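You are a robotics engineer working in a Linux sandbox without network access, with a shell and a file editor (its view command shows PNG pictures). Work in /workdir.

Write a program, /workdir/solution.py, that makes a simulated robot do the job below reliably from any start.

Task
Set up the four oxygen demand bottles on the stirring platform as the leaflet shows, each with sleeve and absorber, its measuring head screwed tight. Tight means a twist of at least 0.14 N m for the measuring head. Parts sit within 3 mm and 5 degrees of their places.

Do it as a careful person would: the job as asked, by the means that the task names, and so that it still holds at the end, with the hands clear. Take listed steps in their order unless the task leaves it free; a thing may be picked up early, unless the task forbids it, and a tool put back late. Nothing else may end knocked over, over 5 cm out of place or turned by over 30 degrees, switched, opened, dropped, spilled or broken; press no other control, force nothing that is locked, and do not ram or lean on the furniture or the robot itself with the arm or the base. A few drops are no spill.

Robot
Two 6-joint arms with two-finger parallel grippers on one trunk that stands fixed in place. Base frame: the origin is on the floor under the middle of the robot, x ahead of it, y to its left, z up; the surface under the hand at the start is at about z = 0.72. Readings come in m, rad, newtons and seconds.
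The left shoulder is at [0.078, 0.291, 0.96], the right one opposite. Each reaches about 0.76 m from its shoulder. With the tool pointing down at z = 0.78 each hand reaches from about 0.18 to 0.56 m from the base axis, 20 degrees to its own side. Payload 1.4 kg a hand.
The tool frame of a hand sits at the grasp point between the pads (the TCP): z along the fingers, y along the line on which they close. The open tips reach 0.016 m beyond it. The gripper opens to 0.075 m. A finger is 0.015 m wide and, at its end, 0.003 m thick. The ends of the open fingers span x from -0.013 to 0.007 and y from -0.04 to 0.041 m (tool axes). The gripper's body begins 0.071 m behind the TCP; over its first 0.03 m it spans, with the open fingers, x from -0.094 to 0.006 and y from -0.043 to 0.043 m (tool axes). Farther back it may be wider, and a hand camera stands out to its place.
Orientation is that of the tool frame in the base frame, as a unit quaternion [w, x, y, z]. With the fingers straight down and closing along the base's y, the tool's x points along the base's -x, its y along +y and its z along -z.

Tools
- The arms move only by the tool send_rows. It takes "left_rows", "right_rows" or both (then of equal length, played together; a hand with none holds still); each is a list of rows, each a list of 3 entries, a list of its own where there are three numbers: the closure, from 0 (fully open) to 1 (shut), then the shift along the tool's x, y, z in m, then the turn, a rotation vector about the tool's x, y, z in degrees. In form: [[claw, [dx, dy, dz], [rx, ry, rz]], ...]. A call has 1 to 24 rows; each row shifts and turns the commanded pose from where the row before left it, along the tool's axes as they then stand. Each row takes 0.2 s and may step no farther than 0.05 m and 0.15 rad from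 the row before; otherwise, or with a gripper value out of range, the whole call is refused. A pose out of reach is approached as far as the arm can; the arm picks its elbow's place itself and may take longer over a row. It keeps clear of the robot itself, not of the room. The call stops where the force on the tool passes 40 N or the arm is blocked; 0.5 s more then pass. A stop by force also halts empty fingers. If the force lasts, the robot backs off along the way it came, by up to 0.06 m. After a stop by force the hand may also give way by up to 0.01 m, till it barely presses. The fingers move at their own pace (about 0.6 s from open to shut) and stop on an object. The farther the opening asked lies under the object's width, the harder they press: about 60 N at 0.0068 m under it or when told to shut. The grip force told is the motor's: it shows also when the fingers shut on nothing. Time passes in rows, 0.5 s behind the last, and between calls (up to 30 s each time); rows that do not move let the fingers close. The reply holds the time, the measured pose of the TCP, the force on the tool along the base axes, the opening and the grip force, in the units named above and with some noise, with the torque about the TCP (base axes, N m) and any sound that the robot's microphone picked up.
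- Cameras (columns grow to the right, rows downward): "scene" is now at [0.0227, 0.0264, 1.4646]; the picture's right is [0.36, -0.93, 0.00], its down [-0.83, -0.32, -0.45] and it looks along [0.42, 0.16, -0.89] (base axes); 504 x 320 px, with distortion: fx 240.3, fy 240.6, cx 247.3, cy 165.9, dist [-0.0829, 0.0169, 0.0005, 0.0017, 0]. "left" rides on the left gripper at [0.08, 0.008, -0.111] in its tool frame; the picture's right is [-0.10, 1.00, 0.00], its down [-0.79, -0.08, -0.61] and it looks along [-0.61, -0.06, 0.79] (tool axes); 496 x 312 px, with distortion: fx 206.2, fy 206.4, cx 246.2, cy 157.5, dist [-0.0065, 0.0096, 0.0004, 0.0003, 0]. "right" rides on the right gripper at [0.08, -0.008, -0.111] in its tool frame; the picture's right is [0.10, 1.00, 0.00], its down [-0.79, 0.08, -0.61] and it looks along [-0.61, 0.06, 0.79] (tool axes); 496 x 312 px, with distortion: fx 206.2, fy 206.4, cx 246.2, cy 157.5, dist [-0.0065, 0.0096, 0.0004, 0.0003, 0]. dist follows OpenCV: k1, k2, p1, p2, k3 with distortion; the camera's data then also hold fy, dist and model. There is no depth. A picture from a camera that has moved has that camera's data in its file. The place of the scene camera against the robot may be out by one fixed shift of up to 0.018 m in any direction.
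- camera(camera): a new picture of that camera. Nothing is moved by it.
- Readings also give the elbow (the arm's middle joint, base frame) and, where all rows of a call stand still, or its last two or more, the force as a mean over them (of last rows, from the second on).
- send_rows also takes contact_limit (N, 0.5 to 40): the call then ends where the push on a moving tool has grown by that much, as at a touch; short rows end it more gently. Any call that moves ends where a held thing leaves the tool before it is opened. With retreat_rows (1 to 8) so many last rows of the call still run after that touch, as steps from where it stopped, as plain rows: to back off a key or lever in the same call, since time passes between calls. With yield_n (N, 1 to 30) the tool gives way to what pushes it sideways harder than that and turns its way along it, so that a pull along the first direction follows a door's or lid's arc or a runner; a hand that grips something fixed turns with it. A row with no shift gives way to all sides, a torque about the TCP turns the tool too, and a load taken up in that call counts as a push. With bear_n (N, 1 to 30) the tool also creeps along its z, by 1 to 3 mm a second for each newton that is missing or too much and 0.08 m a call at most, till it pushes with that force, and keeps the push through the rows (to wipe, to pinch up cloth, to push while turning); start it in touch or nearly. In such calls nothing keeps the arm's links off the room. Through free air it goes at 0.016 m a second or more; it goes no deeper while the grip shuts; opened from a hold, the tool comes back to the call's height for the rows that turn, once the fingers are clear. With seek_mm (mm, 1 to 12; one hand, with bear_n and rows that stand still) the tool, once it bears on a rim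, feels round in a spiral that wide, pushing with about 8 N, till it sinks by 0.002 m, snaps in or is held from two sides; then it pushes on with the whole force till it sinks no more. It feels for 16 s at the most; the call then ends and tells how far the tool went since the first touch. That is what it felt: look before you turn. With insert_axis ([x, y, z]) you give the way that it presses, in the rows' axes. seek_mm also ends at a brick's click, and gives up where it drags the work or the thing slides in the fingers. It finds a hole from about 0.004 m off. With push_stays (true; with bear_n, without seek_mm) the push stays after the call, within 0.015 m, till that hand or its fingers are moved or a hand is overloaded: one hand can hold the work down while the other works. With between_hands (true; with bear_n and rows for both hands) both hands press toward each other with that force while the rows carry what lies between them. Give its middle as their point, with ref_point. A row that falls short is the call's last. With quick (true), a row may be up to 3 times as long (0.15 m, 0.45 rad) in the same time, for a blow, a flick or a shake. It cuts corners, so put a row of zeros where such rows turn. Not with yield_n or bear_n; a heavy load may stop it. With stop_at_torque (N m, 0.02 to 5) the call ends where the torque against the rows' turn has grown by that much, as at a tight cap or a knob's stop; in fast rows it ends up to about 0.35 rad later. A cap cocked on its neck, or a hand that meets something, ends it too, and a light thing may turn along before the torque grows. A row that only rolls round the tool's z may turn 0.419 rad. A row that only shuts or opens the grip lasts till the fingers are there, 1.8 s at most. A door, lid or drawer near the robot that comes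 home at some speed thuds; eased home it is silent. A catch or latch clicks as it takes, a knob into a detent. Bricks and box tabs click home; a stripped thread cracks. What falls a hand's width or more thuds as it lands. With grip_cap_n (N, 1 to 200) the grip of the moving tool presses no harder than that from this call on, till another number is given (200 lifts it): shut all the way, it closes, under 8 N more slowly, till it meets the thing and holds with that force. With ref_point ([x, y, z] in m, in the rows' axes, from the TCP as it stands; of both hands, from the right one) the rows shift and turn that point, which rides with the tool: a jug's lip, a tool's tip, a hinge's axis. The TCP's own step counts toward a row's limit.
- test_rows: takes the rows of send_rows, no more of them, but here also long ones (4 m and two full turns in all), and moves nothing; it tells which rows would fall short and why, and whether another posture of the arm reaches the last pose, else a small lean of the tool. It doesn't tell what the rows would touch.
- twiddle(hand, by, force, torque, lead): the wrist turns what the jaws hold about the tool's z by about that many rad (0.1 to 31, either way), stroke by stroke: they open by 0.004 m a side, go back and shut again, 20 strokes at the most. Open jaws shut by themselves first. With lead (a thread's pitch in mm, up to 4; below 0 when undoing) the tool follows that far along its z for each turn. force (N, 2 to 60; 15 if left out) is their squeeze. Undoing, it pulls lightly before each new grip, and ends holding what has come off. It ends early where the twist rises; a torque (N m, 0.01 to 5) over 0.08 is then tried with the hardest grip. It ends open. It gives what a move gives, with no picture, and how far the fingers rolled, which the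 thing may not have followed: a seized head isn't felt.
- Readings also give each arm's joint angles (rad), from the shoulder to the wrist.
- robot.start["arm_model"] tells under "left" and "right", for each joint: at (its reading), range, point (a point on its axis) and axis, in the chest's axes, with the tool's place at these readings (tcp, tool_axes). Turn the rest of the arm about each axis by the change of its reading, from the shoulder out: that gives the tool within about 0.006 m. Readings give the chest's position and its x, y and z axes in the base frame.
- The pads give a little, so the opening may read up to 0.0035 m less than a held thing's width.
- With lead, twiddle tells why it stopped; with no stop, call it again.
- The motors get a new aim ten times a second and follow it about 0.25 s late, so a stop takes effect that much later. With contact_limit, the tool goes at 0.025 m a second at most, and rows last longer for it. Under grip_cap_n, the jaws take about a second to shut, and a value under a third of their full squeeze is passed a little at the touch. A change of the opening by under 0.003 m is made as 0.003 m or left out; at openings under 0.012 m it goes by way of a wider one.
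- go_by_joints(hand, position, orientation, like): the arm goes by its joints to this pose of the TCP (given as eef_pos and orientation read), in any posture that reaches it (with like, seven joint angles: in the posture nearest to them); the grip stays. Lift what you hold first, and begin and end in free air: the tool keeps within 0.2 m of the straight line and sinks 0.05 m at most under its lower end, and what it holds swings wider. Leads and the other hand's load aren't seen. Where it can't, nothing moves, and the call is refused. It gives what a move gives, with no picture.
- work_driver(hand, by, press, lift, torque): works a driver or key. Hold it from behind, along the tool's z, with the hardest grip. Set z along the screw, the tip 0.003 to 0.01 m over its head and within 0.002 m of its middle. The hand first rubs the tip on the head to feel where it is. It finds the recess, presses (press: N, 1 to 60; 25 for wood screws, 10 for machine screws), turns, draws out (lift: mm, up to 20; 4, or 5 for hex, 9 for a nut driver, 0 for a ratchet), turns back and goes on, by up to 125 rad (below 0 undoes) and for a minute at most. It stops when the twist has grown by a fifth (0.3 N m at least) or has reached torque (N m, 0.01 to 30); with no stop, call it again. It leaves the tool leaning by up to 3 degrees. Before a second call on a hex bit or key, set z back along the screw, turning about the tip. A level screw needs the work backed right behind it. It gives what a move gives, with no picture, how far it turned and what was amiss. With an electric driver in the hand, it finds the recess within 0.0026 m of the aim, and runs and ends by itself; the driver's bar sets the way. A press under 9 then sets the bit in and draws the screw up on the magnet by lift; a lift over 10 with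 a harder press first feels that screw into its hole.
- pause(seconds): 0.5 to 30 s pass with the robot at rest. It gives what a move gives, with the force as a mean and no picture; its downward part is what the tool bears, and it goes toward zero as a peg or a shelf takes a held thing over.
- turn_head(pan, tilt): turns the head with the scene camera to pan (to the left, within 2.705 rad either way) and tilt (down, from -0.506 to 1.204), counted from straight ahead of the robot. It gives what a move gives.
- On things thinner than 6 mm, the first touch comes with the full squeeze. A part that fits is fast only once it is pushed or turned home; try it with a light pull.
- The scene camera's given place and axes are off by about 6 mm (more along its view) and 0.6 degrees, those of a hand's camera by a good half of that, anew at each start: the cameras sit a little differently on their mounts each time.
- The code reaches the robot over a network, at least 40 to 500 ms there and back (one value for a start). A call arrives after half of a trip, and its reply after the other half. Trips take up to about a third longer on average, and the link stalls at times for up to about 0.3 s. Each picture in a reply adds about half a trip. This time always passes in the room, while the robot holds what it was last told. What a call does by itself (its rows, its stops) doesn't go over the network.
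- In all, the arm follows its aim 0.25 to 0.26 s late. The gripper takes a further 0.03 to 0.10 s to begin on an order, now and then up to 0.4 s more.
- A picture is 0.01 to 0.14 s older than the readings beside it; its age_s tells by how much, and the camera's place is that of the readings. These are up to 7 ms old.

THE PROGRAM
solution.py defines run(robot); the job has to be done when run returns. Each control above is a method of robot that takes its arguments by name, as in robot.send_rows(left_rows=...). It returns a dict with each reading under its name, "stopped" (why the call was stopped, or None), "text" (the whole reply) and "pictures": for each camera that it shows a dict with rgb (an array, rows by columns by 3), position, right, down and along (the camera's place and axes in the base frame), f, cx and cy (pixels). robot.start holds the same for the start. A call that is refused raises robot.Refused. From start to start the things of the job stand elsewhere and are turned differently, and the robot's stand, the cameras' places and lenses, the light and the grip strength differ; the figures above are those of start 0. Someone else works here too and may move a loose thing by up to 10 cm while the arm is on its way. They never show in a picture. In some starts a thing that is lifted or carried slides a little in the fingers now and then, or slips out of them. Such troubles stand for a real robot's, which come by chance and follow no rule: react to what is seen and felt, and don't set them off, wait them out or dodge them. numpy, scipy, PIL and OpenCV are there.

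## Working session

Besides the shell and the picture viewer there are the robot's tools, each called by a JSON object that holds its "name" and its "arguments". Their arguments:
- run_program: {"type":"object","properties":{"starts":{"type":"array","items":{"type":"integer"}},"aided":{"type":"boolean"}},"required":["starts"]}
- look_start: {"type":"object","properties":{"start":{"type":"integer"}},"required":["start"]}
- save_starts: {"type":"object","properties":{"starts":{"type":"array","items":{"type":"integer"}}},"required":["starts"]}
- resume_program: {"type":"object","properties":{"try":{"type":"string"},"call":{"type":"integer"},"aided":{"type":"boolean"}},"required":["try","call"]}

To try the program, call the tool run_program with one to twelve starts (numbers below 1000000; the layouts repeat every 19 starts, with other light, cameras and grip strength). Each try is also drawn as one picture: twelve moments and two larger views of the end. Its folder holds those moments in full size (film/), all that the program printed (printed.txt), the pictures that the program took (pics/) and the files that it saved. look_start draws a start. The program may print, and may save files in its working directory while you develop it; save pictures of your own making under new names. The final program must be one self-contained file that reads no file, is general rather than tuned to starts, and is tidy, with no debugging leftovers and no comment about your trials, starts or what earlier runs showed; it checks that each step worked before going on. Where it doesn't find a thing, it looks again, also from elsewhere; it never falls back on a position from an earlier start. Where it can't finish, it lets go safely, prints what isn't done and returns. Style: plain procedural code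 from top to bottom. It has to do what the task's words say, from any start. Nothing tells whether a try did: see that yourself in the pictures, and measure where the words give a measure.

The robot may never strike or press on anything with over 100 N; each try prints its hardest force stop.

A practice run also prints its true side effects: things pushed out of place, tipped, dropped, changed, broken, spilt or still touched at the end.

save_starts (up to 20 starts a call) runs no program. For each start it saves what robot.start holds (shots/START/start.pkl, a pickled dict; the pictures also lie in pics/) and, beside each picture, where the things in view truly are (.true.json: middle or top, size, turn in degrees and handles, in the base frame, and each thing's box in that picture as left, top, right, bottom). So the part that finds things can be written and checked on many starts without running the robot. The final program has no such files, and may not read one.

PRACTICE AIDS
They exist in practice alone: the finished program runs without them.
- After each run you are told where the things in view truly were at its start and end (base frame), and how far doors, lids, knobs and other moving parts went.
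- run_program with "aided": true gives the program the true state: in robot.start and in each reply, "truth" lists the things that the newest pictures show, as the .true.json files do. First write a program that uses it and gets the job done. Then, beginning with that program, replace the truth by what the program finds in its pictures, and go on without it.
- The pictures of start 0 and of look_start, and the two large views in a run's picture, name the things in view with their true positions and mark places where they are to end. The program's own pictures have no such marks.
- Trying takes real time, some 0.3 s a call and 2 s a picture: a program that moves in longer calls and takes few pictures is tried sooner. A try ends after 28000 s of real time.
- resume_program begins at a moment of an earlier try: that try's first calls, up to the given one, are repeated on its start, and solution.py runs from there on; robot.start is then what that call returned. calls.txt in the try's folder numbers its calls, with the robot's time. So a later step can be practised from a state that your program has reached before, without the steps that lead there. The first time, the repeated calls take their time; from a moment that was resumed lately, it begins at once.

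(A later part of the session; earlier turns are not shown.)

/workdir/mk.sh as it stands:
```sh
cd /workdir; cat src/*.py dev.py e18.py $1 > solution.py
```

```bash
cd /workdir && wc -l src/*.py && grep -n "^def " src/*.py | awk -F: '{printf "%s:%s %s\n",$1,$2,$3}' | sed 's/src\///' | cut -c1-130
```

```text
   249 src/a_head.py
   162 src/b_belief.py
   707 src/c_vision.py
   230 src/d_motion.py
   339 src/e_plan.py
   136 src/f_survey.py
   408 src/g_handle.py
    52 src/h_run.py
  2283 total
a_head.py:102 def rotation(vector)
a_head.py:106 def unit(vectors)
a_head.py:110 def ramp(value, zero, one)
a_head.py:114 def wrapped(angle)
a_head.py:118 def heading(angle)
a_head.py:122 def bearing(start, end)
a_head.py:126 def distance(a, b)
a_head.py:130 def shoulder(hand)
a_head.py:134 def tool(azimuth, tilt, lean=0.0)
a_head.py:142 def tool_angles(axes)
a_head.py:148 def upright(axis)
a_head.py:152 def pitch(axis, azimuth)
a_head.py:157 def aligned(axis, azimuth)
a_head.py:165 def fallen_frames(kind, step)
a_head.py:171 def resting_feet(kind, spots, axis)
a_head.py:178 def forward(hand, q)
a_head.py:194 def inverse(hand, point, axes)
a_head.py:216 def arm_balls(hand, point, axes, *openings)
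a_head.py:230 def box_gap(centres, radii, boxes)
a_head.py:243 def ball_gap(centres, radii, other_centres, other_radii)
b_belief.py:3 def new_unknowns(mean, sigma)
b_belief.py:11 def loosen(at, sigma)
b_belief.py:15 def restate(at, mean, sigma, slopes=None)
b_belief.py:24 def begin_belief()
b_belief.py:34 def take_readings(reply)
b_belief.py:53 def sag(hand, q, weight)
b_belief.py:58 def joint_errors(hand)
b_belief.py:65 def true_pose(hand, q)
b_belief.py:72 def hand_frame(hand)
b_belief.py:80 def joints_for(hand, point, axes)
b_belief.py:86 def joint_margin(hand, point, axes)
b_belief.py:93 def carried(slopes, lever)
b_belief.py:98 def thing_frame(thing)
b_belief.py:112 def looseness(thing)
b_belief.py:124 def unsettle(thing, share=1.0)
b_belief.py:128 def foot(thing)
b_belief.py:134 def foot_and_axis(thing)
b_belief.py:139 def middle_of(thing)
b_belief.py:144 def rest_at(thing, place, frame, sigma, slopes)
b_belief.py:151 def every(kind)
b_belief.py:155 def loose(kind)
b_belief.py:159 def held(hand)
c_vision.py:3 def picture_axes(picture)
c_vision.py:9 def camera_frame(view)
c_vision.py:20 def keep(view)
c_vision.py:29 def project(view, points)
c_vision.py:41 def pixels(view, points)
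c_vision.py:45 def sample(image, uv)
c_vision.py:53 def blank_out(mask, uv)
c_vision.py:57 def free_of_fingers(view)
c_vision.py:74 def colour_maps(view)
c_vision.py:93 def new_view(camera, picture)
c_vision.py:103 def find_edges(view, uv, normals, is_stripe, reach)
c_vision.py:121 def fit_edges(view, shape, slopes, prior, x, blur=0.5)
c_vision.py:136 def locate_mount(hand, views)
c_vision.py:165 def behind(profile, points, eye)
c_vision.py:184 def contour(kind, eye, spacing)
c_vision.py:216 def body_frame(thing)
c_vision.py:224 def whole_arm(hand)
c_vision.py:231 def hidden_by_robot(view, points)
c_vision.py:246 def outline(view, thing, spacing=2.5)
c_vision.py:274 def align(view)
c_vision.py:297 def colour_contrast(view, shape, uv)
c_vision.py:304 def border_merit(view, shape, uv)
c_vision.py:314 def best_start(view, shape, flow, spread)
c_vision.py:328 def fit_score(view, shape, uv, support)
c_vision.py:332 def measure(view, thing)
c_vision.py:376 def digest(view)
c_vision.py:398 def photograph(camera)
c_vision.py:402 def look(camera)
c_vision.py:406 def shows(view, thing)
c_vision.py:411 def shown(marks, cameras)
c_vision.py:419 def stencil(kind, axis)
c_vision.py:443 def unexplained(view, known)
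c_vision.py:455 def likeness(views, kind, spots, frames)
c_vision.py:476 def add_thing(kind, place, frame)
c_vision.py:487 def forget(thing)
c_vision.py:495 def confirmed(views, thing)
c_vision.py:507 def likely_spots(views, kind, cues)
c_vision.py:521 def untaken(kind, spots)
c_vision.py:527 def best_foot(views, kind, spots, frame, merit)
c_vision.py:539 def detect(views, kind, least)
c_vision.py:563 def unchanged(spots)
c_vision.py:575 def darker_at_foot(view, absorber)
c_vision.py:584 def trial(views, kind, place, frame)
c_vision.py:602 def best_fit(views, kind, spots)
c_vision.py:617 def row_of(kind)
c_vision.py:624 def stand_of(kind, half_length, half_width)
c_vision.py:632 def find_leaflet(view)
c_vision.py:662 def find_holder(view)
c_vision.py:682 def posts(kind, place, axis=UP)
c_vision.py:695 def occupied(clear_at=())
c_vision.py:704 def obstacles(clear_at=())
d_motion.py:3 def short_of(start, end, metres, radians)
d_motion.py:10 def play(hand, aims, **options)
d_motion.py:42 def spare_lead(hand)
d_motion.py:48 def follow(hand, goals, press=0.0)
d_motion.py:62 def line(hand, point, axes, step=0.012, press=0.0)
d_motion.py:71 def lift(hand, rise, step=0.012, press=0.0)
d_motion.py:76 def work_down(hand, drop)
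d_motion.py:87 def settle(hand, point, axes, lever=(0, 0, 0), aside=0.0007, above=0.002)
d_motion.py:111 def set_claw(hand, closure, **options)
d_motion.py:116 def gap_of(closure)
d_motion.py:120 def cargo_balls(hand)
d_motion.py:131 def swept_balls(hand, points, axes)
d_motion.py:138 def balls_now(hand)
d_motion.py:142 def to_polar(hand, point, axes)
d_motion.py:150 def from_polar(hand, polar)
d_motion.py:156 def route(hand, corners)
d_motion.py:176 def lowest_route(hand, point, axes)
d_motion.py:193 def travel(hand, point, axes)
d_motion.py:205 def parking_pose(hand)
d_motion.py:209 def go_home(hand)
d_motion.py:222 def park(*hands)
e_plan.py:12 def by_the_tips(slant)
e_plan.py:17 def lean_for(kind, axis, azimuth)
e_plan.py:22 def grip_axes(kind, axis, azimuth, slant)
e_plan.py:27 def grip_pose(kind, place, axis, azimuth, slant)
e_plan.py:51 def strain(hand, points, axes, openings, boxes, rise)
e_plan.py:65 def grip_costs(kind, place, axis, boxes)
e_plan.py:90 def best_carry(start, start_costs, end, end_costs)
e_plan.py:100 def part_on(support, kind)
e_plan.py:104 def vacant(kind)
e_plan.py:111 def next_carry(kind)
e_plan.py:135 def bare_spots(view, part, axis)
e_plan.py:153 def plan_detour(part, view, end, later)
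e_plan.py:178 def pinch_pose(middle, azimuth, tilt)
e_plan.py:187 def plan_shift(part, view)
e_plan.py:211 def with_bottles_in(clear_at)
e_plan.py:220 def shut_in(part)
e_plan.py:227 def viewpoint(hand, spot, beside=None, steepness=0.15)
e_plan.py:255 def turning_pose(head, azimuth, tilt, height, short)
e_plan.py:261 def turning_costs(hand, head, height, short)
e_plan.py:268 def plan_strokes(head)
e_plan.py:284 def holding_pose(bottle, azimuth, tilt)
e_plan.py:289 def balls_as_read(hand, points, axes, opening)
e_plan.py:301 def holding_costs(hand, bottle, failed)
e_plan.py:312 def plan_tightening(head, failed)
f_survey.py:15 def wake_up(robot)
f_survey.py:37 def sweep_bench(hand, poses)
f_survey.py:48 def missing()
f_survey.py:52 def overview()
f_survey.py:59 def close_up(hand, spot, steep=False)
f_survey.py:66 def doubtful()
f_survey.py:72 def find_again(views, kind)
f_survey.py:101 def search(views)
f_survey.py:119 def survey()
g_handle.py:3 def attach(thing, hand)
g_handle.py:15 def detach(thing, support, frame=np.eye(3))
g_handle.py:26 def stand(thing, support)
g_handle.py:34 def holding(hand, kind)
g_handle.py:38 def close_in(hand, kind, marks, pose, hover)
g_handle.py:59 def take(part, hand, azimuth, slant)
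g_handle.py:77 def held_at(hand, place, azimuth, axis=UP)
g_handle.py:85 def watch(hand, spot)
g_handle.py:97 def line_up(hand, place, way, cameras, support, aside)
g_handle.py:114 def lower(hand, place, way, slack)
g_handle.py:124 def insert(hand, support, way, cameras)
g_handle.py:153 def let_go(hand, support, frame=np.eye(3))
g_handle.py:163 def inspect(thing)
g_handle.py:170 def plugged(view, sleeve)
g_handle.py:178 def seated(part, support, cameras)
g_handle.py:196 def put_on(hand, support, azimuth)
g_handle.py:210 def put_down(hand, place, azimuth, frame)
g_handle.py:228 def carry_out(part, support, carry)
g_handle.py:244 def recover(part, hand)
g_handle.py:253 def review()
g_handle.py:261 def shift(part)
g_handle.py:280 def move_aside(part, end, later)
g_handle.py:289 def fill(kind)
g_handle.py:300 def turn(hand, head, grip, start, end, press=0.0, lead=0.0)
g_handle.py:308 def shaken(head)
g_handle.py:318 def regrip(hand, head, grip, start, end)
g_handle.py:328 def slack_of(head)
g_handle.py:333 def run_down(head, total, press)
g_handle.py:362 def tighten(head, plan)
g_handle.py:393 def screw_on(head)
h_run.py:3 def clear_the_way()
h_run.py:12 def follow_leaflet()
h_run.py:27 def shortfalls()
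h_run.py:42 def run(robot)
```

```bash
cd /workdir && ls runs | tail -8; cat mkres.sh; cat res.py | head -60; ls -t t*.py | head -8; cat runs/057_start9518/printed.txt
```

```text
057_start9514
057_start9515
057_start9516
057_start9517
057_start9518
057_start9519
058_start9518
059_start9518
# mkres.sh RUN CALL: resume build
cd /workdir; cat res.py > e23.py; cat >> e23.py <<EOT


def dev_main(robot):
    restore(robot, '$1', $2)
    DEV['most'] = ${3:-6}
    follow_leaflet()
    print(shortfalls())
EOT
sh mk.sh e23.py


def restore(robot, run, call):
    S = pickle.loads(pickle.load(open('/workdir/runs/%s/data.pkl' % run, 'rb'))['marks'][call])
    belief.update(S['belief']); arms.update(S['arms']); things[:] = S['things']; job.update(S['job'], robot=robot)
    job['overview'] = S['overview']
    for arm in arms.values():
        arm.setdefault('adrift', False)
    DEV['n'] = max(int(t.get('tag', 'x0')[1:]) for t in things)
    take_readings(robot.start)
    if 'racks' not in job:
        job['racks'] = job['rack']
        job['racks'] = job['racks'] + find_holder(look('scene'))
        print(job['racks'])
t74.py
t77.py
t76.py
t75.py
t73.py
t72.py
t71.py
t70.py
Not done: 1 of the sleeves not in place; 4 of the absorbers not in place; 4 of the heads not in place
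```

```bash
cd /workdir && cat src/e_plan.py | sed -n 1,226p
```

```text
# ---------------------------------------------------------------- planning

TILTS = np.radians(np.arange(-40, 91, 5))
SLANTS = np.radians(np.arange(-176, 181, 4))
TURNS = np.radians(np.arange(-104, 105, 8))
DETOUR = 4.0

# Strokes for tightening: the grip's distance from the head's axis, steps of TURNS, and a cost.
STROKES = [(0.005, 3, 0), (0.011, 3, 1), (0.012, 2, 3)]


def by_the_tips(slant):
    """Whether a slant is among those that reach farthest along the bench."""
    return np.abs(slant - np.radians(66)) < 0.05


def lean_for(kind, axis, azimuth):
    """On a fallen bottle the fingers close squarely, but lean toward the azimuth that is wanted."""
    return 0.38 * (azimuth - aligned(axis, azimuth)) * (kind == 'bottle')


def grip_axes(kind, axis, azimuth, slant):
    square = aligned(axis, azimuth)
    return tool(square, slant - pitch(axis, square), lean_for(kind, axis, azimuth))


def grip_pose(kind, place, axis, azimuth, slant):
    """The hand's pose for gripping a part, with the fingers at a slant to its axis.

    Small parts go between the tips, and so does a head at the slants that reach farthest.
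    A fallen bottle or head that is approached from its foot is gripped nearer to that.
    """
    azimuth, slant = np.broadcast_arrays(azimuth, slant)
    axes = grip_axes(kind, axis, azimuth, slant)
    cos, sin, degrees, x = np.cos(slant), np.sin(slant), np.degrees(slant), np.zeros(slant.shape)
    if kind == 'bottle':
        z = 0.018 * np.abs(lean_for(kind, axis, azimuth))
        height = np.interp(np.abs(degrees), [100, 135], [0.077, 0.018])
    elif kind == 'head':
        z = 0.019 * by_the_tips(slant)
        height = np.interp(np.abs(degrees), [100, 120], [0.038, 0.026]) + z / 2
    else:
        x = 0.0067 * sin - 0.002 * cos
        z = 0.012 - 0.006 * ramp(np.abs(degrees), 60, 72) * (kind == 'sleeve')
        tips = 0.016 * cos + np.maximum(0.0067 * sin, -0.004 * sin)
        height = (0.028 if kind == 'sleeve' else 0.038) + tips - x * sin - z * cos
    gripped = place + height[..., None] * axis
    return gripped - x[..., None] * axes[..., 0] - z[..., None] * axes[..., 2], axes


def strain(hand, points, axes, openings, boxes, rise):
    """A cost for working at each pose; infinite where the hand doesn't fit in or doesn't reach."""
    margin = np.minimum(*[joint_margin(hand, points + UP * z, axes) for z in (0, rise)])
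    cost, within = np.full(margin.shape, np.inf), (margin > 0.005) & (axes[..., 2, 2] < 0.02)
    centres, radii = arm_balls(hand, points[within], axes[within], *openings)
    above, fingers = centres[..., 2] - radii - TABLE, 2 * len(FINGER_BALLS) * len(openings)
    above[:, :fingers] += 0.003
    gap = np.minimum(box_gap(centres, radii, boxes), above.min(-1))
    over_racks = above[:, fingers:].min(-1)
    cost[within] = np.where(gap > 0.003, 4 * np.exp(-gap / 0.008) + ramp(over_racks, 0.035, 0.01)
                            + 2 * np.exp(-margin[within] / 0.08), np.inf)
    return cost


def grip_costs(kind, place, axis, boxes):
    """The cost of gripping a part by hand, slant and turn; what has failed there costs more.

    A turn that points across a fallen part is left out, since it could mean either of its ends.
    """
    costs, openings = [], [gap_of(GRIP[kind]['claw']), GRIP[kind]['least']]
    for hand in SIDE:
        wanted = bearing(shoulder(hand), place) + TURNS
        azimuths = aligned(axis, wanted)
        tilts = wrapped(SLANTS[:, None] - pitch(axis, azimuths))
        easy = (np.abs(tilts - 0.4) < 1.2) & (np.abs(wanted - azimuths) < 1.25)
        points, axes = grip_pose(kind, place, axis, wanted, SLANTS[:, None])
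        cost = np.where(easy, 0.4 * TURNS ** 2 + 0.4 * (tilts - 0.45) ** 2, np.inf)
        cost += 10 * lean_for(kind, axis, wanted) ** 2
        cost[easy] += strain(hand, points[easy], axes[easy], openings, boxes,
                             max(GRIP[kind]['hover'], 0.05))
        cost += by_the_tips(SLANTS[:, None]) * (kind == 'head')
        for spot, same_hand, slant, azimuth in job['failed'][kind]:
            unlike = (((SLANTS[:, None] - slant) / 0.2) ** 2
                      + ((azimuths - aligned(axis, azimuth)) / 0.3) ** 2)
            cost += (distance(spot, place) < 0.02) * (0.5 + (hand == same_hand) * np.exp(-unlike))
        costs.append(cost)
    return np.array(costs)


def best_carry(start, start_costs, end, end_costs):
    """The cheapest hand, slant and azimuths for carrying a part between two places."""
    total = start_costs.min(-1) + end_costs.min(-1)
    best = np.unravel_index(total.argmin(), total.shape)
    hand = list(SIDE)[best[0]]
    return {'cost': total.min(), 'hand': hand, 'slant': SLANTS[best[1]], 'end': end,
            'take': bearing(shoulder(hand), start) + TURNS[start_costs[best].argmin()],
            'give': bearing(shoulder(hand), end) + TURNS[end_costs[best].argmin()]}


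def part_on(support, kind):
    return next((thing for thing in every(kind) if thing['on'] is support), None)


def vacant(kind):
    """What still waits for a part of this kind, from the side farthest from where those stand."""
    supports = [thing for thing in every(FIT[kind]['on'])
                if (thing['on'] or kind == 'bottle') and not part_on(thing, kind)]
    return sorted(supports, key=lambda thing: foot(thing)[1], reverse=kind in ('absorber', 'head'))


def next_carry(kind):
    """The part to take next, so that the others can follow, its support and how to carry it."""
    parts, supports, filled, carries = loose(kind), vacant(kind), [], []
    for part, support in itertools.product(parts, supports):
        if distance(foot(part), foot(support)) < 0.03:
            parts, supports = [part], [support]
    for support in supports[:len(parts)]:
        end = foot(support) + UP * FIT[kind]['let go']
        gone = [foot(part) for part in parts if filled]
        there = grip_costs(kind, end, UP, obstacles(gone + [end]) + filled)
        carries.append([])
        for part in parts:
            here = grip_costs(kind, *foot_and_axis(part), obstacles(gone + [foot(part)]) + filled)
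            carry = best_carry(foot(part), here, end, there)
            carry['least'] = min(carry['cost'], here.min() + there.min() + DETOUR,
                                 100 if filled else 1000)
            carry['direct'] = carry['cost'] < here.min() + there.min() + DETOUR
            carries[-1].append(carry)
        filled = filled + posts(kind, end)
    order = min(itertools.permutations(range(len(parts)), len(carries)),
                key=lambda order: sum(row[i]['least'] for row, i in zip(carries, order)))
    return parts[order[0]], supports[0], carries[0][order[0]]


def bare_spots(view, part, axis):
    """Spots among the parts' first places that are seen to have room for a part with this axis."""
    x, y = np.meshgrid(np.arange(0.22, 0.75, 0.035), np.arange(-0.3, 0.6, 0.035))
    spots = np.stack([x.ravel(), y.ravel(), np.full(x.size, TABLE)], 1)
    bench = cv2.convexHull(np.float32(job['homes'][:, :2]))
    spots = spots[[cv2.pointPolygonTest(bench, tuple(spot[:2]), True) > -0.03 for spot in spots]]
    along = np.outer([-1, 1], axis * [1, 1, 0]) * max(HEIGHT[part['kind']] / 2 - 0.025, 0)
    spots = spots[box_gap(spots[:, None] + along, 0.05, obstacles([foot(part)])) > 0]
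    patch = np.vstack([end + heading(np.arange(16) * np.pi / 8) * radius
                       for end in along for radius in (0.01, 0.02, 0.03, 0.04)])
    light = np.log(cv2.GaussianBlur(view['rgb'].mean(2), (0, 0), 1) + 4)
    rough = np.abs(light - cv2.GaussianBlur(light, (0, 0), 2.5))
    rough *= cv2.erode(unexplained(view, [part]), np.ones((11, 11)))
    roughness = sample(rough, pixels(view, spots[:, None] + patch)).max(1)
    plain = roughness < max(np.percentile(roughness, 25) * 1.5, 0.02)
    return spots[plain & ~hidden_by_robot(view, spots[:, None] + patch).any(1)]


def plan_detour(part, view, end, later):
    """How to carry a part to a bare spot, from which it can go on to its end among later boxes.

    A fallen part is laid down there at the heading that suits; this may take more than one detour.
    """
    kind, (start, axis) = part['kind'], foot_and_axis(part)
    boxes, later_boxes = obstacles([start]), later([start])
    here = grip_costs(kind, start, axis, boxes)
    there = grip_costs(kind, end, UP, later([start, end]))
    best = {'cost': np.inf}
    if np.isinf(here.min()):
        return best
    for frame in [np.eye(3)] if upright(axis) else fallen_frames(kind, 30):
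        stops = resting_feet(kind, bare_spots(view, part, frame[:, 2]), frame[:, 2])
        stops = stops[np.argsort(distance(stops, start) + 1.5 * distance(stops, end))]
        for stop in stops[distance(stops, start) > 0.03][:70 if upright(axis) else 25]:
            carry = best_carry(start, here, stop, grip_costs(kind, stop, frame[:, 2], boxes))
            if carry['cost'] < best['cost']:
                onward = grip_costs(kind, stop, frame[:, 2], later_boxes)
                carry['cost'] += min(best_carry(stop, onward, end, there)['cost'],
                                     onward.min() + there.min() + 3 * DETOUR)
                best = min(best, dict(carry, frame=frame), key=lambda option: option['cost'])
    return best


def pinch_pose(middle, azimuth, tilt):
    """The hand's pose for pinching a fallen part from any side, the tips low over the bench."""
    axes = tool(azimuth, tilt)
    point = middle - axes[..., 2] * 0.01
    tips = (axes[..., 2, :] @ FINGER[4:7].T).min(-1)
    point[..., 2] = max(middle[2] - 0.013, TABLE + 0.003) - tips
    return point, axes


def plan_shift(part, view):
    """How to pinch a fallen part, best by its ends, and the pose that lays it out in the open."""
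    kind, start, middle = part['kind'], foot(part), middle_of(part)
    boxes, best = obstacles([start]), (np.inf, None)
    spots = bare_spots(view, part, UP) + UP * (middle[2] - TABLE)
    claws, tilts = {0.0, GRIP[kind]['claw']}, job['random'].uniform(-0.3, 1.1, 40)
    for hand, claw, tilt in itertools.product(SIDE, claws, tilts):
        takes = bearing(shoulder(hand), middle) + TURNS + job['random'].uniform(-0.07, 0.07)
        askew = takes - bearing(start, middle)
        width = HEIGHT[kind] * np.abs(np.sin(askew)) + 2 * RADIUS[kind] * np.abs(np.cos(askew))
        openings = [gap_of(claw), 2 * RADIUS[kind]]
        costs = strain(hand, *pinch_pose(middle, takes, tilt), openings, boxes, 0.05)
        costs += np.where(width < gap_of(claw) - 0.009, 2 * np.sin(2 * askew) ** 2, np.inf)
        for spot in spots if costs.min() < best[0] else []:
            gives = bearing(shoulder(hand), spot) + TURNS
            points, axes = pinch_pose(spot, gives, tilt)
            room = strain(hand, points, axes, openings, boxes, 0.05)
            room += np.minimum(room, 4).mean() + np.sin(TURNS - askew[costs.argmin()]) ** 2
            end = points[room.argmin()], axes[room.argmin()]
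            option = (costs.min() + room.min(), (hand, claw, takes[costs.argmin()], tilt, end))
            best = min(best, option, key=lambda option: option[0])
    return best[1]


def with_bottles_in(clear_at):
    """The obstacles as they will be once the bottles stand in the rings."""
    boxes = obstacles(list(clear_at) + [foot(bottle) for bottle in loose('bottle')])
    for ring in every('ring'):
        if all(distance(foot(ring), place) > 0.02 for place in clear_at):
            boxes = boxes + posts('bottle', foot(ring))
    return boxes


def shut_in(part):
    """Whether it will be much harder to take this part once the bottles are in the rings."""
    now, later = [grip_costs(part['kind'], *foot_and_axis(part), boxes([foot(part)])).min()
                  for boxes in (obstacles, with_bottles_in)]
    return later >= now + 1.2
```

```bash
cd /workdir && sed -n 1,249p src/a_head.py
```

```text
"""Set up four oxygen demand bottles on the stirring platform.

The parts are found in the pictures by colour and outline. One Kalman filter holds their places
together with the errors of the arms and cameras, and every picture refines it. Following the
leaflet, the bottles go into the rings, the sleeves into the necks and the absorbers into the
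sleeves; then each head is run down its thread and tightened, where there is room with the other
hand holding the bottle. A part that is moved or falls is looked for and taken up again.
"""
import itertools
import re

import cv2
import numpy as np
from numpy.lib.stride_tricks import sliding_window_view
from scipy.linalg import block_diag
from scipy.spatial.transform import Rotation

UP = np.array([0.0, 0.0, 1.0])
TABLE = 0.72
SIDE = {'left': 1.0, 'right': -1.0}
OTHER = {'left': 'right', 'right': 'left'}

# Every part is round. Profiles are (radius, height) in mm, from the foot up the outside.
# The collar is the dark foot of a head, and all that shows well of one that stands on its top.
KINDS = ('ring', 'head', 'sleeve', 'bottle', 'absorber')
PROFILE = {kind: np.array(points) / 1000 for kind, points in {
    'ring': [[29, 0], [35.1, 0], [35.1, 14], [30.7, 14], [29, 0]],
    'head': [[0, 0], [22.4, 0], [23.65, 1], [23.65, 17], [25.85, 17.1], [25.9, 49.8], [23, 54],
             [0, 54]],
    'sleeve': [[0, 0], [6.9, 0], [9.7, 4.5], [9.7, 34.1], [15.1, 34.1], [15.1, 37], [10.9, 37],
               [10.9, 46], [7.8, 46], [6.5, 45], [6.5, 4], [0, 4]],
    'bottle': [[0, 0], [24.6, 0], [26.8, 1.9], [26.8, 82.4], [24.2, 91], [19.3, 99], [14.7, 104.5],
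               [14.9, 112.5], [15.5, 113], [15.5, 122], [14.7, 125], [11.5, 125], [11.5, 100],
               [0, 100]],
    'absorber': [[0, 0], [5.93, 0], [5.93, 49.5], [5.5, 50], [0, 50]],
    'collar': [[0, 0], [22.4, 0], [23.65, 1], [23.65, 17], [0, 17]],
}.items()}
CREASES = {'ring': [1, 2, 3], 'head': [4], 'sleeve': [8], 'bottle': [11]}
STRIPES = {'absorber': np.arange(0.008, 0.033, 0.004)}
SOFTNESS = dict.fromkeys(PROFILE, 0.0002) | {'bottle': 0.0005, 'absorber': 0.0001}
RADIUS = {kind: profile[:, 0].max() for kind, profile in PROFILE.items()}
HEIGHT = {kind: profile[:, 1].max() for kind, profile in PROFILE.items()}
LEVEL = {'ring': TABLE + 0.028, 'head': TABLE, 'sleeve': TABLE, 'bottle': TABLE,
         'absorber': TABLE + 0.007}

# The angles from upright at which a fallen part may come to rest.
FALLEN = {'ring': [], 'bottle': [90], 'sleeve': [80.5], 'absorber': [90], 'head': [90, 180]}

# How a part is held: the closure before the grip, the squeeze, the least opening in the grip, its
# weight, how far above the grip the hand is clear of it, and how far the grip's height may be out.
GRIP = {kind: dict(zip(('claw', 'squeeze', 'least', 'weight', 'hover', 'leeway'), values))
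        for kind, values in {'bottle': (0.0, 60, 0.04, 2.5, 0.08, 0.004),
                             'sleeve': (0.3, 3, 0.008, 0.0, 0.045, 0.0015),
                             'absorber': (0.5, 10, 0.006, 0.0, 0.035, 0.0012),
                             'head': (0.0, 60, 0.04, 0.6, 0.05, 0.0025)}.items()}

# What a part goes onto; the height of its foot over that thing's foot when it is clear of it, at
# its rim, to be let go and at rest; and how far from the middle it may be lowered.
FIT = {kind: dict(zip(('on', 'clear', 'rim', 'let go', 'rest', 'aside'), values))
       for kind, values in {'bottle': ('ring', 0.014, 0.014, -0.002, 0.0, 0.0013),
                            'sleeve': ('bottle', 0.125, 0.125, 0.099, 0.091, 0.0012),
                            'absorber': ('sleeve', 0.046, 0.046, 0.011, 0.004, 0.0007),
                            'head': ('bottle', 0.145, 0.128, 0.116, 0.119, 0.001)}.items()}
SCREWED_HEIGHT, THREAD_TURN, THREAD_LEAD = 0.111, 4 * np.pi, 0.004 / (2 * np.pi)

# The arms, in joint angles from the shoulder to the wrist.
LOWEST = np.array([-1.7, -1.4, 0.48, -1.47, 0.25, -1.95])
HIGHEST = np.array([2.0, 1.9, 2.85, 1.47, 2.9, 1.95])
STIFFNESS = np.array([80.0, 80.0, 80.0, 10.0, 10.0, 10.0])
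FRICTION = np.radians([0.2, 0.55, 0.27, 0.2, 0.2, 0.2])
PLAY = np.radians([0.17, 0.08, 0.08, 0.12, 0.12, 0.12])
FULL_OPENING = 0.075

# A finger's outline as its camera sees it: x, distance outward from the pad, z (tool axes).
FINGER = np.array([[6.7, 18.4, -39.3], [6.7, 11.4, -22.3], [6.7, 7, -11.4], [6.7, 2.46, 14.9],
                   [6.7, 0, 15.6], [-4.1, 0, 16.7], [-17.9, 0, 1.7], [-44.5, 0, -40.3]]) / 1000

# Balls that cover the hand: x, y, z, radius. Those of a finger count y from its pad.
FINGER_BALLS = np.array([
    [1, 1.5, 13, 3], [3, 3, 2, 4], [-9, 3, 2, 4], [2, 5, -11, 6], [-17, 5, -11, 6], [0, 8, -24, 8],
    [-24, 7, -24, 8], [-4, 11, -39, 11], [-20, 11, -39, 11], [-34, 11, -39, 11], [-6, 12, -56, 13],
    [-28, 12, -56, 13], [-50, 12, -58, 13], [-76, 12, -62, 12]]) / 1000
PALM_BALLS = np.array(
    [[x, y, -76, 13] for x in (-5, -31, -57, -83) for y in (-32, 0, 32)]
    + [[-44, 0, z, 31] for z in (-105, -135, -166, -190)]
    + [[-82, 0, -92, 18], [-90, 0, -166, 36], [-108, 0, -166, 34], [83, 0, -117, 17]]
    + [[x, 0, -120, 8] for x in (5, 25, 45, 62)]) / 1000

# Obstacles are upright rounded boxes: x, y, heading, half length, half width, rounding, top.
CHEST = [0.0, 0.0, 0.0, 0.155, 0.43, 0.0, 0.86]
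BODY = [[0.0, 0.0, 0.0, 0.155, 0.43, 0.015, 0.875], [0.0, 0.0, 0.0, 0.0, 0.0, 0.07, 1.5],
        [0.06, 0.3, 0.0, 0.0, 0.0, 0.075, 1.02], [0.06, -0.3, 0.0, 0.0, 0.0, 0.075, 1.02]]

job = {}
belief = {}
arms = {}
things = []


# ---------------------------------------------------------------- geometry

def rotation(vector):
    return cv2.Rodrigues(np.array(vector, float))[0]


def unit(vectors):
    return vectors / (np.linalg.norm(vectors, axis=-1, keepdims=True) + 1e-12)


def ramp(value, zero, one):
    return np.clip((value - zero) / (one - zero), 0, 1).astype(np.float32)


def wrapped(angle):
    return (angle + np.pi) % (2 * np.pi) - np.pi


def heading(angle):
    return np.stack([np.cos(angle), np.sin(angle), np.zeros_like(angle)], -1)


def bearing(start, end):
    return np.arctan2(end[..., 1] - start[..., 1], end[..., 0] - start[..., 0])


def distance(a, b):
    return np.hypot(a[..., 0] - b[..., 0], a[..., 1] - b[..., 1])


def shoulder(hand):
    return np.array([0.06, 0.3 * SIDE[hand], 0.96])


def tool(azimuth, tilt, lean=0.0):
    """Tool axes: the fingers tilt from straight down toward an azimuth, and lean to its left."""
    azimuth, tilt, lean = np.broadcast_arrays(azimuth, tilt, lean)
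    out, cos, sin = heading(azimuth), np.cos(tilt)[..., None], np.sin(tilt)[..., None]
    up = UP * np.cos(lean)[..., None] - np.cross(UP, out) * np.sin(lean)[..., None]
    return np.stack([-out * cos - up * sin, np.cross(up, out), out * sin - up * cos], -1)


def tool_angles(axes):
    azimuth = np.arctan2(-axes[0, 1], axes[1, 1])
    x, _, z = heading(azimuth) @ axes
    return azimuth, np.arctan2(z, -x), np.arcsin(axes[2, 1])


def upright(axis):
    return axis[2] > 0.9


def pitch(axis, azimuth):
    """How far a part's axis leans from upright toward this azimuth."""
    return np.arctan2(heading(azimuth) @ axis, axis[2])


def aligned(axis, azimuth):
    """The nearest azimuth at which the fingers close squarely on a part with this axis."""
    if abs(axis[2]) > 0.9:
        return azimuth
    along = np.arctan2(axis[1], axis[0])
    return along + np.pi * np.round((azimuth - along) / np.pi)


def fallen_frames(kind, step):
    """The axes that a fallen part may have, at headings this many degrees apart."""
    return [tool(np.radians(angle), np.radians(180 - lean))
            for lean in FALLEN[kind] for angle in range(0, 360, step if lean < 180 else 360)]


def resting_feet(kind, spots, axis):
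    """Where the foot of a part is if it rests on the bench with its middle over each spot."""
    depth = (PROFILE[kind] @ [np.hypot(*axis[:2]), -axis[2]]).max()
    level = LEVEL[kind] if upright(axis) else TABLE + depth
    return (spots - axis * HEIGHT[kind] / 2) * [1, 1, 0] + UP * level


def forward(hand, q):
    """The TCP, the tool axes and the Jacobian at these joint angles."""
    side = SIDE[hand]
    steps = [(0, 0, 0), (0.02, 0, 0), (0, 0, 0.264), (0.245, 0, 0.06), (0.074, 0, 0), (0, 0, 0)]
    hinges = np.array([(0, 0, -side), (0, 1, 0), (0, 1, 0), (0, 1, 0), (0, 0, side), (-side, 0, 0)])
    point, axes, pivots, spins = shoulder(hand), np.eye(3), [], []
    for step, hinge, angle in zip(steps, hinges, q - np.radians([0, 0, 90, 0, 90, 0])):
        point = point + axes @ step
        pivots.append(point)
        spins.append(axes @ hinge)
        axes = axes @ rotation(hinge * angle)
    axes = axes @ rotation([0, np.pi / 2, 0])
    point = point + axes @ [0.044, 0, 0.1663]
    return point, axes, np.hstack([np.cross(spins, point - np.array(pivots)), spins]).T


def inverse(hand, point, axes):
    """Joint angles with the elbow up, for one pose or arrays of poses; a far pose is drawn in."""
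    wrist = point - 0.1663 * axes[..., 2] - 0.044 * axes[..., 0] - shoulder(hand)
    swing = np.arctan2(wrist[..., 1], wrist[..., 0])
    out, across = heading(swing), heading(swing + np.pi / 2)
    x, z = [((axes[..., k] * out).sum(-1), (axes[..., k] * across).sum(-1), axes[..., 2, k])
            for k in (0, 2)]
    pitch = np.arctan2(z[0], z[2]) % (2 * np.pi) - np.pi / 2
    yaw, cos, sin = np.arcsin(np.clip(z[1], -1, 1)), np.cos(pitch), np.sin(pitch)
    roll = np.arctan2(np.cos(yaw) * x[1] + np.sin(yaw) * (sin * x[2] - cos * x[0]),
                      -sin * x[0] - cos * x[2])
    reach = np.hypot(wrist[..., 0], wrist[..., 1]) - 0.02 - 0.074 * cos
    rise = wrist[..., 2] + 0.074 * sin
    upper, fore, crank = 0.264, np.hypot(0.245, 0.06), np.arctan2(0.06, 0.245)
    bend = np.arccos(np.clip((reach ** 2 + rise ** 2 - upper ** 2 - fore ** 2) / (2 * upper * fore),
                             -1, np.cos(LOWEST[2] - crank)))
    lift = np.arctan2(reach, rise) - np.arctan2(fore * np.sin(bend), upper + fore * np.cos(bend))
    elbow = bend + crank
    return np.stack([-SIDE[hand] * swing, lift, elbow, pitch - lift - elbow + np.pi / 2,
                     np.pi / 2 + SIDE[hand] * yaw, -SIDE[hand] * roll], -1)


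def arm_balls(hand, point, axes, *openings):
    """Centres and radii of the balls of the fingers at each opening, the palm and the forearm."""
    finger = np.vstack([FINGER_BALLS + [0, opening / 2, 0, 0] for opening in openings])
    local = np.vstack([finger, finger * [1, -1, 1, 1], PALM_BALLS])
    q = inverse(hand, point, axes)
    out, lift, fore = heading(-SIDE[hand] * q[..., 0]), q[..., 1:2], q[..., 1:2] + q[..., 2:3]
    elbow = shoulder(hand) + out * (0.02 + 0.264 * np.sin(lift)) + UP * 0.264 * np.cos(lift)
    root = elbow + 0.06 * (UP * np.sin(fore) - out * np.cos(fore))
    along = out * np.sin(fore) + UP * np.cos(fore)
    forearm = np.stack([elbow] + [root + along * d for d in (0.06, 0.12, 0.18, 0.245)], -2)
    centres = point[..., None, :] + local[:, :3] @ np.swapaxes(axes, -1, -2)
    return np.concatenate([centres, forearm], -2), np.r_[local[:, 3], .06, .045, .04, .04, .045]


def box_gap(centres, radii, boxes):
    """The least distance of each set of balls from the boxes."""
    x, y, angle, length, width, rounding, top = np.reshape(boxes, (-1, 7)).T
    dx, dy = centres[..., 0:1] - x, centres[..., 1:2] - y
    along = np.abs(dx * np.cos(angle) + dy * np.sin(angle)) - length
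    across = np.abs(dy * np.cos(angle) - dx * np.sin(angle)) - width
    aside = np.hypot(np.maximum(along, 0), np.maximum(across, 0)) - rounding
    above = centres[..., 2:3] - top
    gap = np.hypot(np.maximum(aside, 0), np.maximum(above, 0))
    gap += np.minimum(np.maximum(aside, above), 0)
    return (gap.min(-1, initial=1.0) - radii).min(-1)


def ball_gap(centres, radii, other_centres, other_radii):
    """The least distance of each set of balls from one other set."""
    squares = ((centres ** 2).sum(-1)[..., None] + (other_centres ** 2).sum(-1)
               - 2 * centres @ other_centres.T)
    return (np.sqrt(np.maximum(squares, 0)) - radii[:, None] - other_radii).min((-1, -2))
```

```bash
cd /workdir && sed -n 1,298p src/g_handle.py; cat src/h_run.py; sed -n 660,707p src/c_vision.py
```

```text
# ---------------------------------------------------------------- taking and placing

def attach(thing, hand):
    """From now on count a gripped thing from the hand; the pads have centred it between them."""
    (point, axes, hand_slopes), (place, own_axes, slopes) = hand_frame(hand), thing_frame(thing)
    out = unit(np.cross(axes[:, 1], own_axes[:, 2]))
    frame = np.column_stack([out, axes[:, 1], np.cross(out, axes[:, 1])])
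    slopes = frame.T @ (slopes - carried(hand_slopes, place - point))[:3] * [[1], [0], [1]]
    restate(thing['at'], np.r_[(place - point) @ frame * [1, 0, 1], 0, 0],
            [0.0007, 0.0003, 0.0005, 0.008, 0.015], np.eye(5, 3) @ slopes)
    arms[hand]['load'] = GRIP[thing['kind']]['weight']
    thing.update(frame=axes.T @ frame, hand=hand, on=None)


def detach(thing, support, frame=np.eye(3)):
    """A thing that is let go should rest on its support or, without one, on the bench below it."""
    kind, (place, _, slopes) = thing['kind'], thing_frame(support or thing)
    if support:
        place[2] += FIT[kind]['rest']
    else:
        place[2] = resting_feet(kind, place, frame[:, 2])[2]
    rest_at(thing, place, frame, [FIT[kind]['aside']] * 2 + [0.004 if support else 0.0005, 0.02],
            slopes[:3] * [[1], [1], [0]])


def stand(thing, support):
    """Note that a thing is known to rest upright on this support."""
    place, _, slopes = thing_frame(support)
    restate(thing['at'][2:], [place[2] + FIT[thing['kind']]['rest'], 0, 0], [0.0004, 0.006, 0.006],
            slopes[2:5] * [[1], [0], [0]])
    thing['on'] = support


def holding(hand, kind):
    return GRIP[kind]['least'] < arms[hand]['opening'] < 2 * RADIUS[kind] + 0.006


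def close_in(hand, kind, marks, pose, hover):
    """Bring the open fingers down to a pose, if one of the marks shows and there still is room."""
    if not travel(hand, pose()[0] + UP * hover, pose()[1]):
        return False
    if not shown(marks, [hand]) and marks and not shown(marks, [hand]):
        marks[0]['missed'] += 3
        return False
    balls = arm_balls(hand, *pose(), arms[hand]['opening'])
    if marks and box_gap(*balls, obstacles([foot(marks[0])])) < -0.002:
        return False
    settle(hand, pose()[0] + UP * hover, pose()[1], aside=0.002, above=0.004)
    line(hand, *pose())
    leeway = GRIP[kind]['leeway']
    if settle(hand, *pose(), aside=0.0012, above=leeway + 0.001):
        look(hand)
        if settle(hand, *pose(), (0, 0, 0.008), 0.0008, leeway):
            return True
    lift(hand, hover)
    return False


def take(part, hand, azimuth, slant):
    """Grip a part and lift it clear; False, with the hand empty and clear, if that didn't work."""
    kind, grip = part['kind'], GRIP[part['kind']]

    def pose():
        return grip_pose(kind, *foot_and_axis(part), azimuth, slant)

    park(OTHER[hand])
    set_claw(hand, grip['claw'], grip_cap_n=grip['squeeze'])
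    if not close_in(hand, kind, [part], pose, grip['hover']):
        return False
    set_claw(hand, 1.0)
    attach(part, hand)
    if holding(hand, kind):
        lift(hand, 0.045, 0.008)
    return holding(hand, kind)


def held_at(hand, place, azimuth, axis=UP):
    """The hand's pose that gives the held part this place and axis, and the lever to its foot."""
    (point, axes, _), (spot, own_axis) = hand_frame(hand), foot_and_axis(held(hand))
    lever, own_axis = (spot - point) @ axes, own_axis @ axes
    axes = grip_axes(held(hand)['kind'], axis, azimuth, np.arctan2(-own_axis[0], -own_axis[2]))
    return place - axes @ lever, axes, lever


def watch(hand, spot):
    """Bring the other hand's camera to see a spot from the side; return the cameras that see it."""
    other = OTHER[hand]
    pose = viewpoint(other, spot, camera_frame({'camera': hand})[0])
    if pose:
        set_claw(other, 0.0)
        if travel(other, *pose):
            return [hand, other]
    park(other)
    return [hand, 'scene']


def line_up(hand, place, way, cameras, support, aside):
    """Trim till the cameras show the held part at its place; False if they don't show the two."""
    part = held(hand)
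    if np.linalg.norm(place() - foot(part)) > 0.015:
        line(hand, *held_at(hand, place(), *way)[:2], 0.006)
    for _ in range(5):
        settle(hand, *held_at(hand, place(), *way), aside=0.7 * aside, above=0.0015)
        unsettle(part, 0.15)
        views = [look(camera) for camera in cameras]
        if not all(any(shows(view, thing) for view in views) for thing in (part, support) if thing):
            return False
        error = place() - foot(part)
        if np.hypot(*error[:2]) < aside and abs(error[2]) < 0.0025:
            break
    return np.hypot(*error[:2]) < 2.5 * aside and abs(error[2]) < 0.004


def lower(hand, place, way, slack):
    """Lower the held part's foot to a place; False if it is held up by more than the slack."""
    part = held(hand)
    line(hand, *held_at(hand, place, *way)[:2], 0.004)
    for _ in range(2):
        if foot(part)[2] - place[2] > slack:
            work_down(hand, 0.006)
    return foot(part)[2] - place[2] < slack


def insert(hand, support, way, cameras):
    """Lower the held part into or onto its support; if it lands on the rim, aim a little anew."""
    part = held(hand)
    fit = FIT[part['kind']]

    def at(height):
        return lambda: foot(support) + UP * height + heading(way[0]) * beyond * fit['aside']

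    def deepest():
        point, axes, _ = hand_frame(hand)
        tips = point[2] + (FINGER[4:7] @ axes[2]).min()
        return max(fit['let go'], fit['rim'] + 0.0025 + foot(part)[2] - tips)

    for beyond in (0, -0.8, -2.5, 2):
        if not holding(hand, part['kind']):
            return False
        unsettle(part, 0.7)
        if (line_up(hand, at(fit['clear'] + 0.012), way, cameras, support, 0.002)
                and line_up(hand, at(fit['rim'] + 0.004), way, cameras, support, fit['aside'])
                and lower(hand, at(fit['rim'] - 0.009)(), way, 0.005)):
            lower(hand, at(deepest())(), way, 0.004)
            if foot(part)[2] < at(max(deepest(), fit['rest']) + 0.005)()[2]:
                return True
        lift(hand, at(fit['clear'] + 0.012)()[2] - foot(part)[2], 0.006)
        unsettle(part, 1.5)
        unsettle(support, 0.7)
    return False


def let_go(hand, support, frame=np.eye(3)):
    """Take the weight off the hand, open it and lift it clear of the part."""
    part = held(hand)
    arms[hand]['load'] = 0.0
    lift(hand, 0.0)
    detach(part, support, frame)
    set_claw(hand, GRIP[part['kind']]['claw'])
    lift(hand, GRIP[part['kind']]['hover'], 0.008)


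def inspect(thing):
    """Look at a thing with one hand's camera after the other; whether one of them shows it."""
    hands = sorted(SIDE, key=lambda hand: distance(shoulder(hand), foot(thing)))
    return any(shows(view, thing) for hand in hands
               for view in close_up(hand, middle_of(thing), thing['kind'] == 'absorber'))


def plugged(view, sleeve):
    """Whether a view shows a sleeve in whose mouth something covers the red of the bore."""
    mouth = pixels(view, foot(sleeve)[None] + UP * HEIGHT['sleeve'])
    return (shows(view, sleeve) and view['fits'][id(sleeve)]['share'] > 0.4
            and sample(view['free'], mouth)[0] > 0.99
            and sample(view['maps']['sleeve'], mouth)[0] < 0.1)


def seated(part, support, cameras):
    """Whether some camera shows a part upright in the middle of its support, at its height."""
    for hand in (None, *SIDE):
        detach(part, support)
        views = close_up(hand, middle_of(part)) if hand else [look(camera) for camera in cameras]
        place, axis = foot_and_axis(part)
        right = (distance(place, foot(support)) < 0.0045 and axis[2] > np.cos(0.08)
                 and abs(place[2] - foot(support)[2] - FIT[part['kind']]['rest']) < 0.0035)
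        if any(right and shows(view, part) or part['kind'] == 'absorber' and plugged(view, support)
               for view in views):
            if not right:
                detach(part, support)
            stand(part, support)
            return True
    part['missed'] += 3
    return False


def put_on(hand, support, azimuth):
    """Carry the held part to its support, put it in or on, and see that it sits right."""
    part = held(hand)
    fit = FIT[part['kind']]
    above = held_at(hand, foot(support) + UP * (fit['clear'] + 0.02), azimuth)[:2]
    if not travel(hand, *above) or not holding(hand, part['kind']):
        return False
    cameras = watch(hand, foot(support) + UP * (fit['rim'] + 0.005))
    if not insert(hand, support, (azimuth, UP), cameras) and holding(hand, part['kind']):
        return False
    let_go(hand, support)
    return seated(part, support, cameras)


def put_down(hand, place, azimuth, frame):
    """Stand or lay the held part at a free place, with the axes of this frame."""
    part, way = held(hand), (azimuth, frame[:, 2])
    park(OTHER[hand])
    above = held_at(hand, place + UP * 0.05, *way)[:2]
    if not any(holding(hand, part['kind']) and travel(hand, *above) for _ in range(2)):
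        return False
    cameras = watch(hand, place + frame[:, 2] * HEIGHT[part['kind']] / 2 + UP * 0.015)
    if not holding(hand, part['kind']):
        return False
    unsettle(part, 0.7)
    height = 0.027 if part['kind'] == 'absorber' else 0.012
    line_up(hand, lambda: place + UP * height, way, cameras, None, 0.001)
    lower(hand, place - UP * 0.002, way, 0.004)
    let_go(hand, None, frame)
    return shown([part], cameras)


def carry_out(part, support, carry):
    """Take a part and put it on a support or, without one, on the bench."""
    hand, kind, home, frame = carry['hand'], part['kind'], foot(part), part['frame']
    if not take(part, hand, carry['take'], carry['slant']):
        job['failed'][kind].append((home, hand, carry['slant'], carry['take']))
    elif (put_on(hand, support, carry['give']) if support
          else put_down(hand, carry['end'], carry['give'], carry['frame'])):
        return True
    else:
        job['failed'][kind].append((carry['end'], hand, carry['slant'], carry['give']))
    if part['hand'] and holding(hand, kind):
        put_down(hand, home, carry['take'], frame)
    recover(part, hand)
    return False


def recover(part, hand):
    """After a failed step, get the hand empty and clear."""
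    if part['hand']:
        arms[hand]['load'] = 0.0
        forget(part)
        set_claw(hand, GRIP[part['kind']]['claw'])
        lift(hand, GRIP[part['kind']]['hover'])


def review():
    """Strike off what is no longer at its place and look for it; False if something stays lost."""
    for thing in doubtful():
        if not inspect(thing):
            forget(thing)
    return not missing() or search([overview()])


def shift(part):
    """Try to lay out in the open a part that has no square grip; False if there is no way."""
    kind, plan = part['kind'], plan_shift(part, overview())
    if not plan:
        return False
    hand, claw, azimuth, tilt, (point, axes) = plan
    set_claw(hand, claw, grip_cap_n=GRIP[kind]['squeeze'])
    if close_in(hand, kind, [part], lambda: pinch_pose(middle_of(part), azimuth, tilt), 0.05):
        set_claw(hand, 1.0)
        forget(part)
        lift(hand, 0.06, 0.008)
        if arms[hand]['opening'] > GRIP[kind]['least'] and travel(hand, point + UP * 0.05, axes):
            look(hand)
            line(hand, point + UP * 0.003, axes, 0.008)
        set_claw(hand, claw)
        lift(hand, 0.05, 0.008)
    return True


def move_aside(part, end, later):
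    """Bring a part to where it is easier to take; False if there is no way to."""
    carry = plan_detour(part, overview(), end, later)
    if np.isfinite(carry['cost']):
        carry_out(part, None, carry)
        return True
    return part['kind'] != 'bottle' and not upright(foot_and_axis(part)[1]) and shift(part)


def fill(kind):
    """Bring a part of this kind to the next support that waits for one, or else a step nearer."""
    part, support, carry = next_carry(kind)
    if carry['direct']:
        carry_out(part, support, carry)
    else:
        move_aside(part, carry['end'], obstacles)


# ---------------------------------------------------------------- screwing
# ---------------------------------------------------------------- the job

def clear_the_way():
    """Move aside the parts that the bottles would shut in."""
    for _ in range(6):
        review()
        if not any(move_aside(part, row_of('ring')[0] + UP * FIT[kind]['rest'], with_bottles_in)
                   for kind in ('sleeve', 'head') for part in loose(kind) if shut_in(part)):
            return


def follow_leaflet():
    """Do the leaflet's steps in their order, and stop at one that can't be finished."""
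    for kind in FIT:
        for _ in range(16):
            review()
            if not vacant(kind) or not loose(kind):
                break
            fill(kind)
            for head in every('head'):
                if head['on'] and 'tight' not in head:
                    head['tight'] = screw_on(head)
        if vacant(kind):
            return


def shortfalls():
    """What isn't done, by what was felt at each step and by a last look at the platform."""
    view = overview()
    notes = [f'{4 - len(every(kind))} of the {kind}s not found' for kind in missing()]
    for kind in FIT:
        count = sum(not thing['on'] for thing in every(kind)) + 4 - len(every(kind))
        notes += [f'{count} of the {kind}s not in place'] * (count > 0)
    for head in [head for head in every('head') if head['on']]:
        if not head.get('tight'):
            notes.append(f'the head at {foot(head)[:2].round(2)} is not known to be tight')
        if not shows(view, head) and not inspect(head):
            notes.append(f'the head at {foot(head)[:2].round(2)} is no longer seen on its bottle')
    return notes


def run(robot):
    wake_up(robot)
    if survey():
        clear_the_way()
        follow_leaflet()
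    notes = shortfalls()
    park(*SIDE)
    if notes:
        print('Not done: ' + '; '.join(notes))
    else:
        print('Done: four bottles set up, with their heads tight.')


def find_holder(view):
    """A list of the box, if it shows, of the empty block that has a row of four dark holes."""
    light, free = np.log(view['rgb'].mean(2) + 4), unexplained(view, things)
    circle = heading(np.arange(8) * np.pi / 4)

    def darkness(spots):
        hole, rim = [pixels(view, spots[..., None, :] + circle * r) for r in (0.007, 0.015)]
        step = (sample(light, rim) - sample(light, hole)) * sample(free, hole)
        return np.minimum(step.mean(-1), step.min(-1) + 0.3)

    x, y = np.meshgrid(np.arange(0.15, 0.7, 0.003), np.arange(-0.2, 0.5, 0.003))
    spots = np.stack([x.ravel(), y.ravel(), np.full(x.size, TABLE + 0.024)], 1)
    spots, angles = spots[np.argsort(-darkness(spots))[:300]], np.arange(0, 2 * np.pi, 0.02)
    holes = spots[:, None, None] + heading(angles)[:, None] * 0.05 * np.arange(4)[:, None]
    merit = np.sqrt(np.maximum(darkness(holes), 0)).mean(-1)
    best = np.unravel_index(merit.argmax(), merit.shape)
    middle = holes[best].mean(0)
    return [[*middle[:2], angles[best[1]], 0.1, 0.02, 0.001, middle[2]]] * int(merit[best] > 0.55)


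def posts(kind, place, axis=UP):
    """The boxes that a part takes up."""
    radius, half = RADIUS[kind], HEIGHT[kind] / 2
    if not upright(axis):
        x, y, z = place + axis * half
        return [[x, y, np.arctan2(axis[1], axis[0]), (half - radius / 2) * np.hypot(*axis[:2]), 0,
                 radius, z + max(radius, -axis[2] * half)]]
    steps = [(radius, 2 * half)]
    if kind == 'bottle':
        steps = [(0.028, 0.09), (0.022, 0.1), (0.016, 0.125)]
    return [[place[0], place[1], 0, 0, 0, radius, place[2] + top] for radius, top in steps]


def occupied(clear_at=()):
    """Boxes for the platform and for the things at rest, but for those at some places."""
    boxes = stand_of('ring', 0.185, 0.055)
    for thing in things:
        if not thing['hand'] and all(distance(foot(thing), place) > 0.02 for place in clear_at):
            boxes += posts(thing['kind'], foot(thing), thing['frame'][:, 2])
    return boxes


def obstacles(clear_at=()):
    return BODY + job['leaflet'] + job['racks'] + occupied(clear_at)
```

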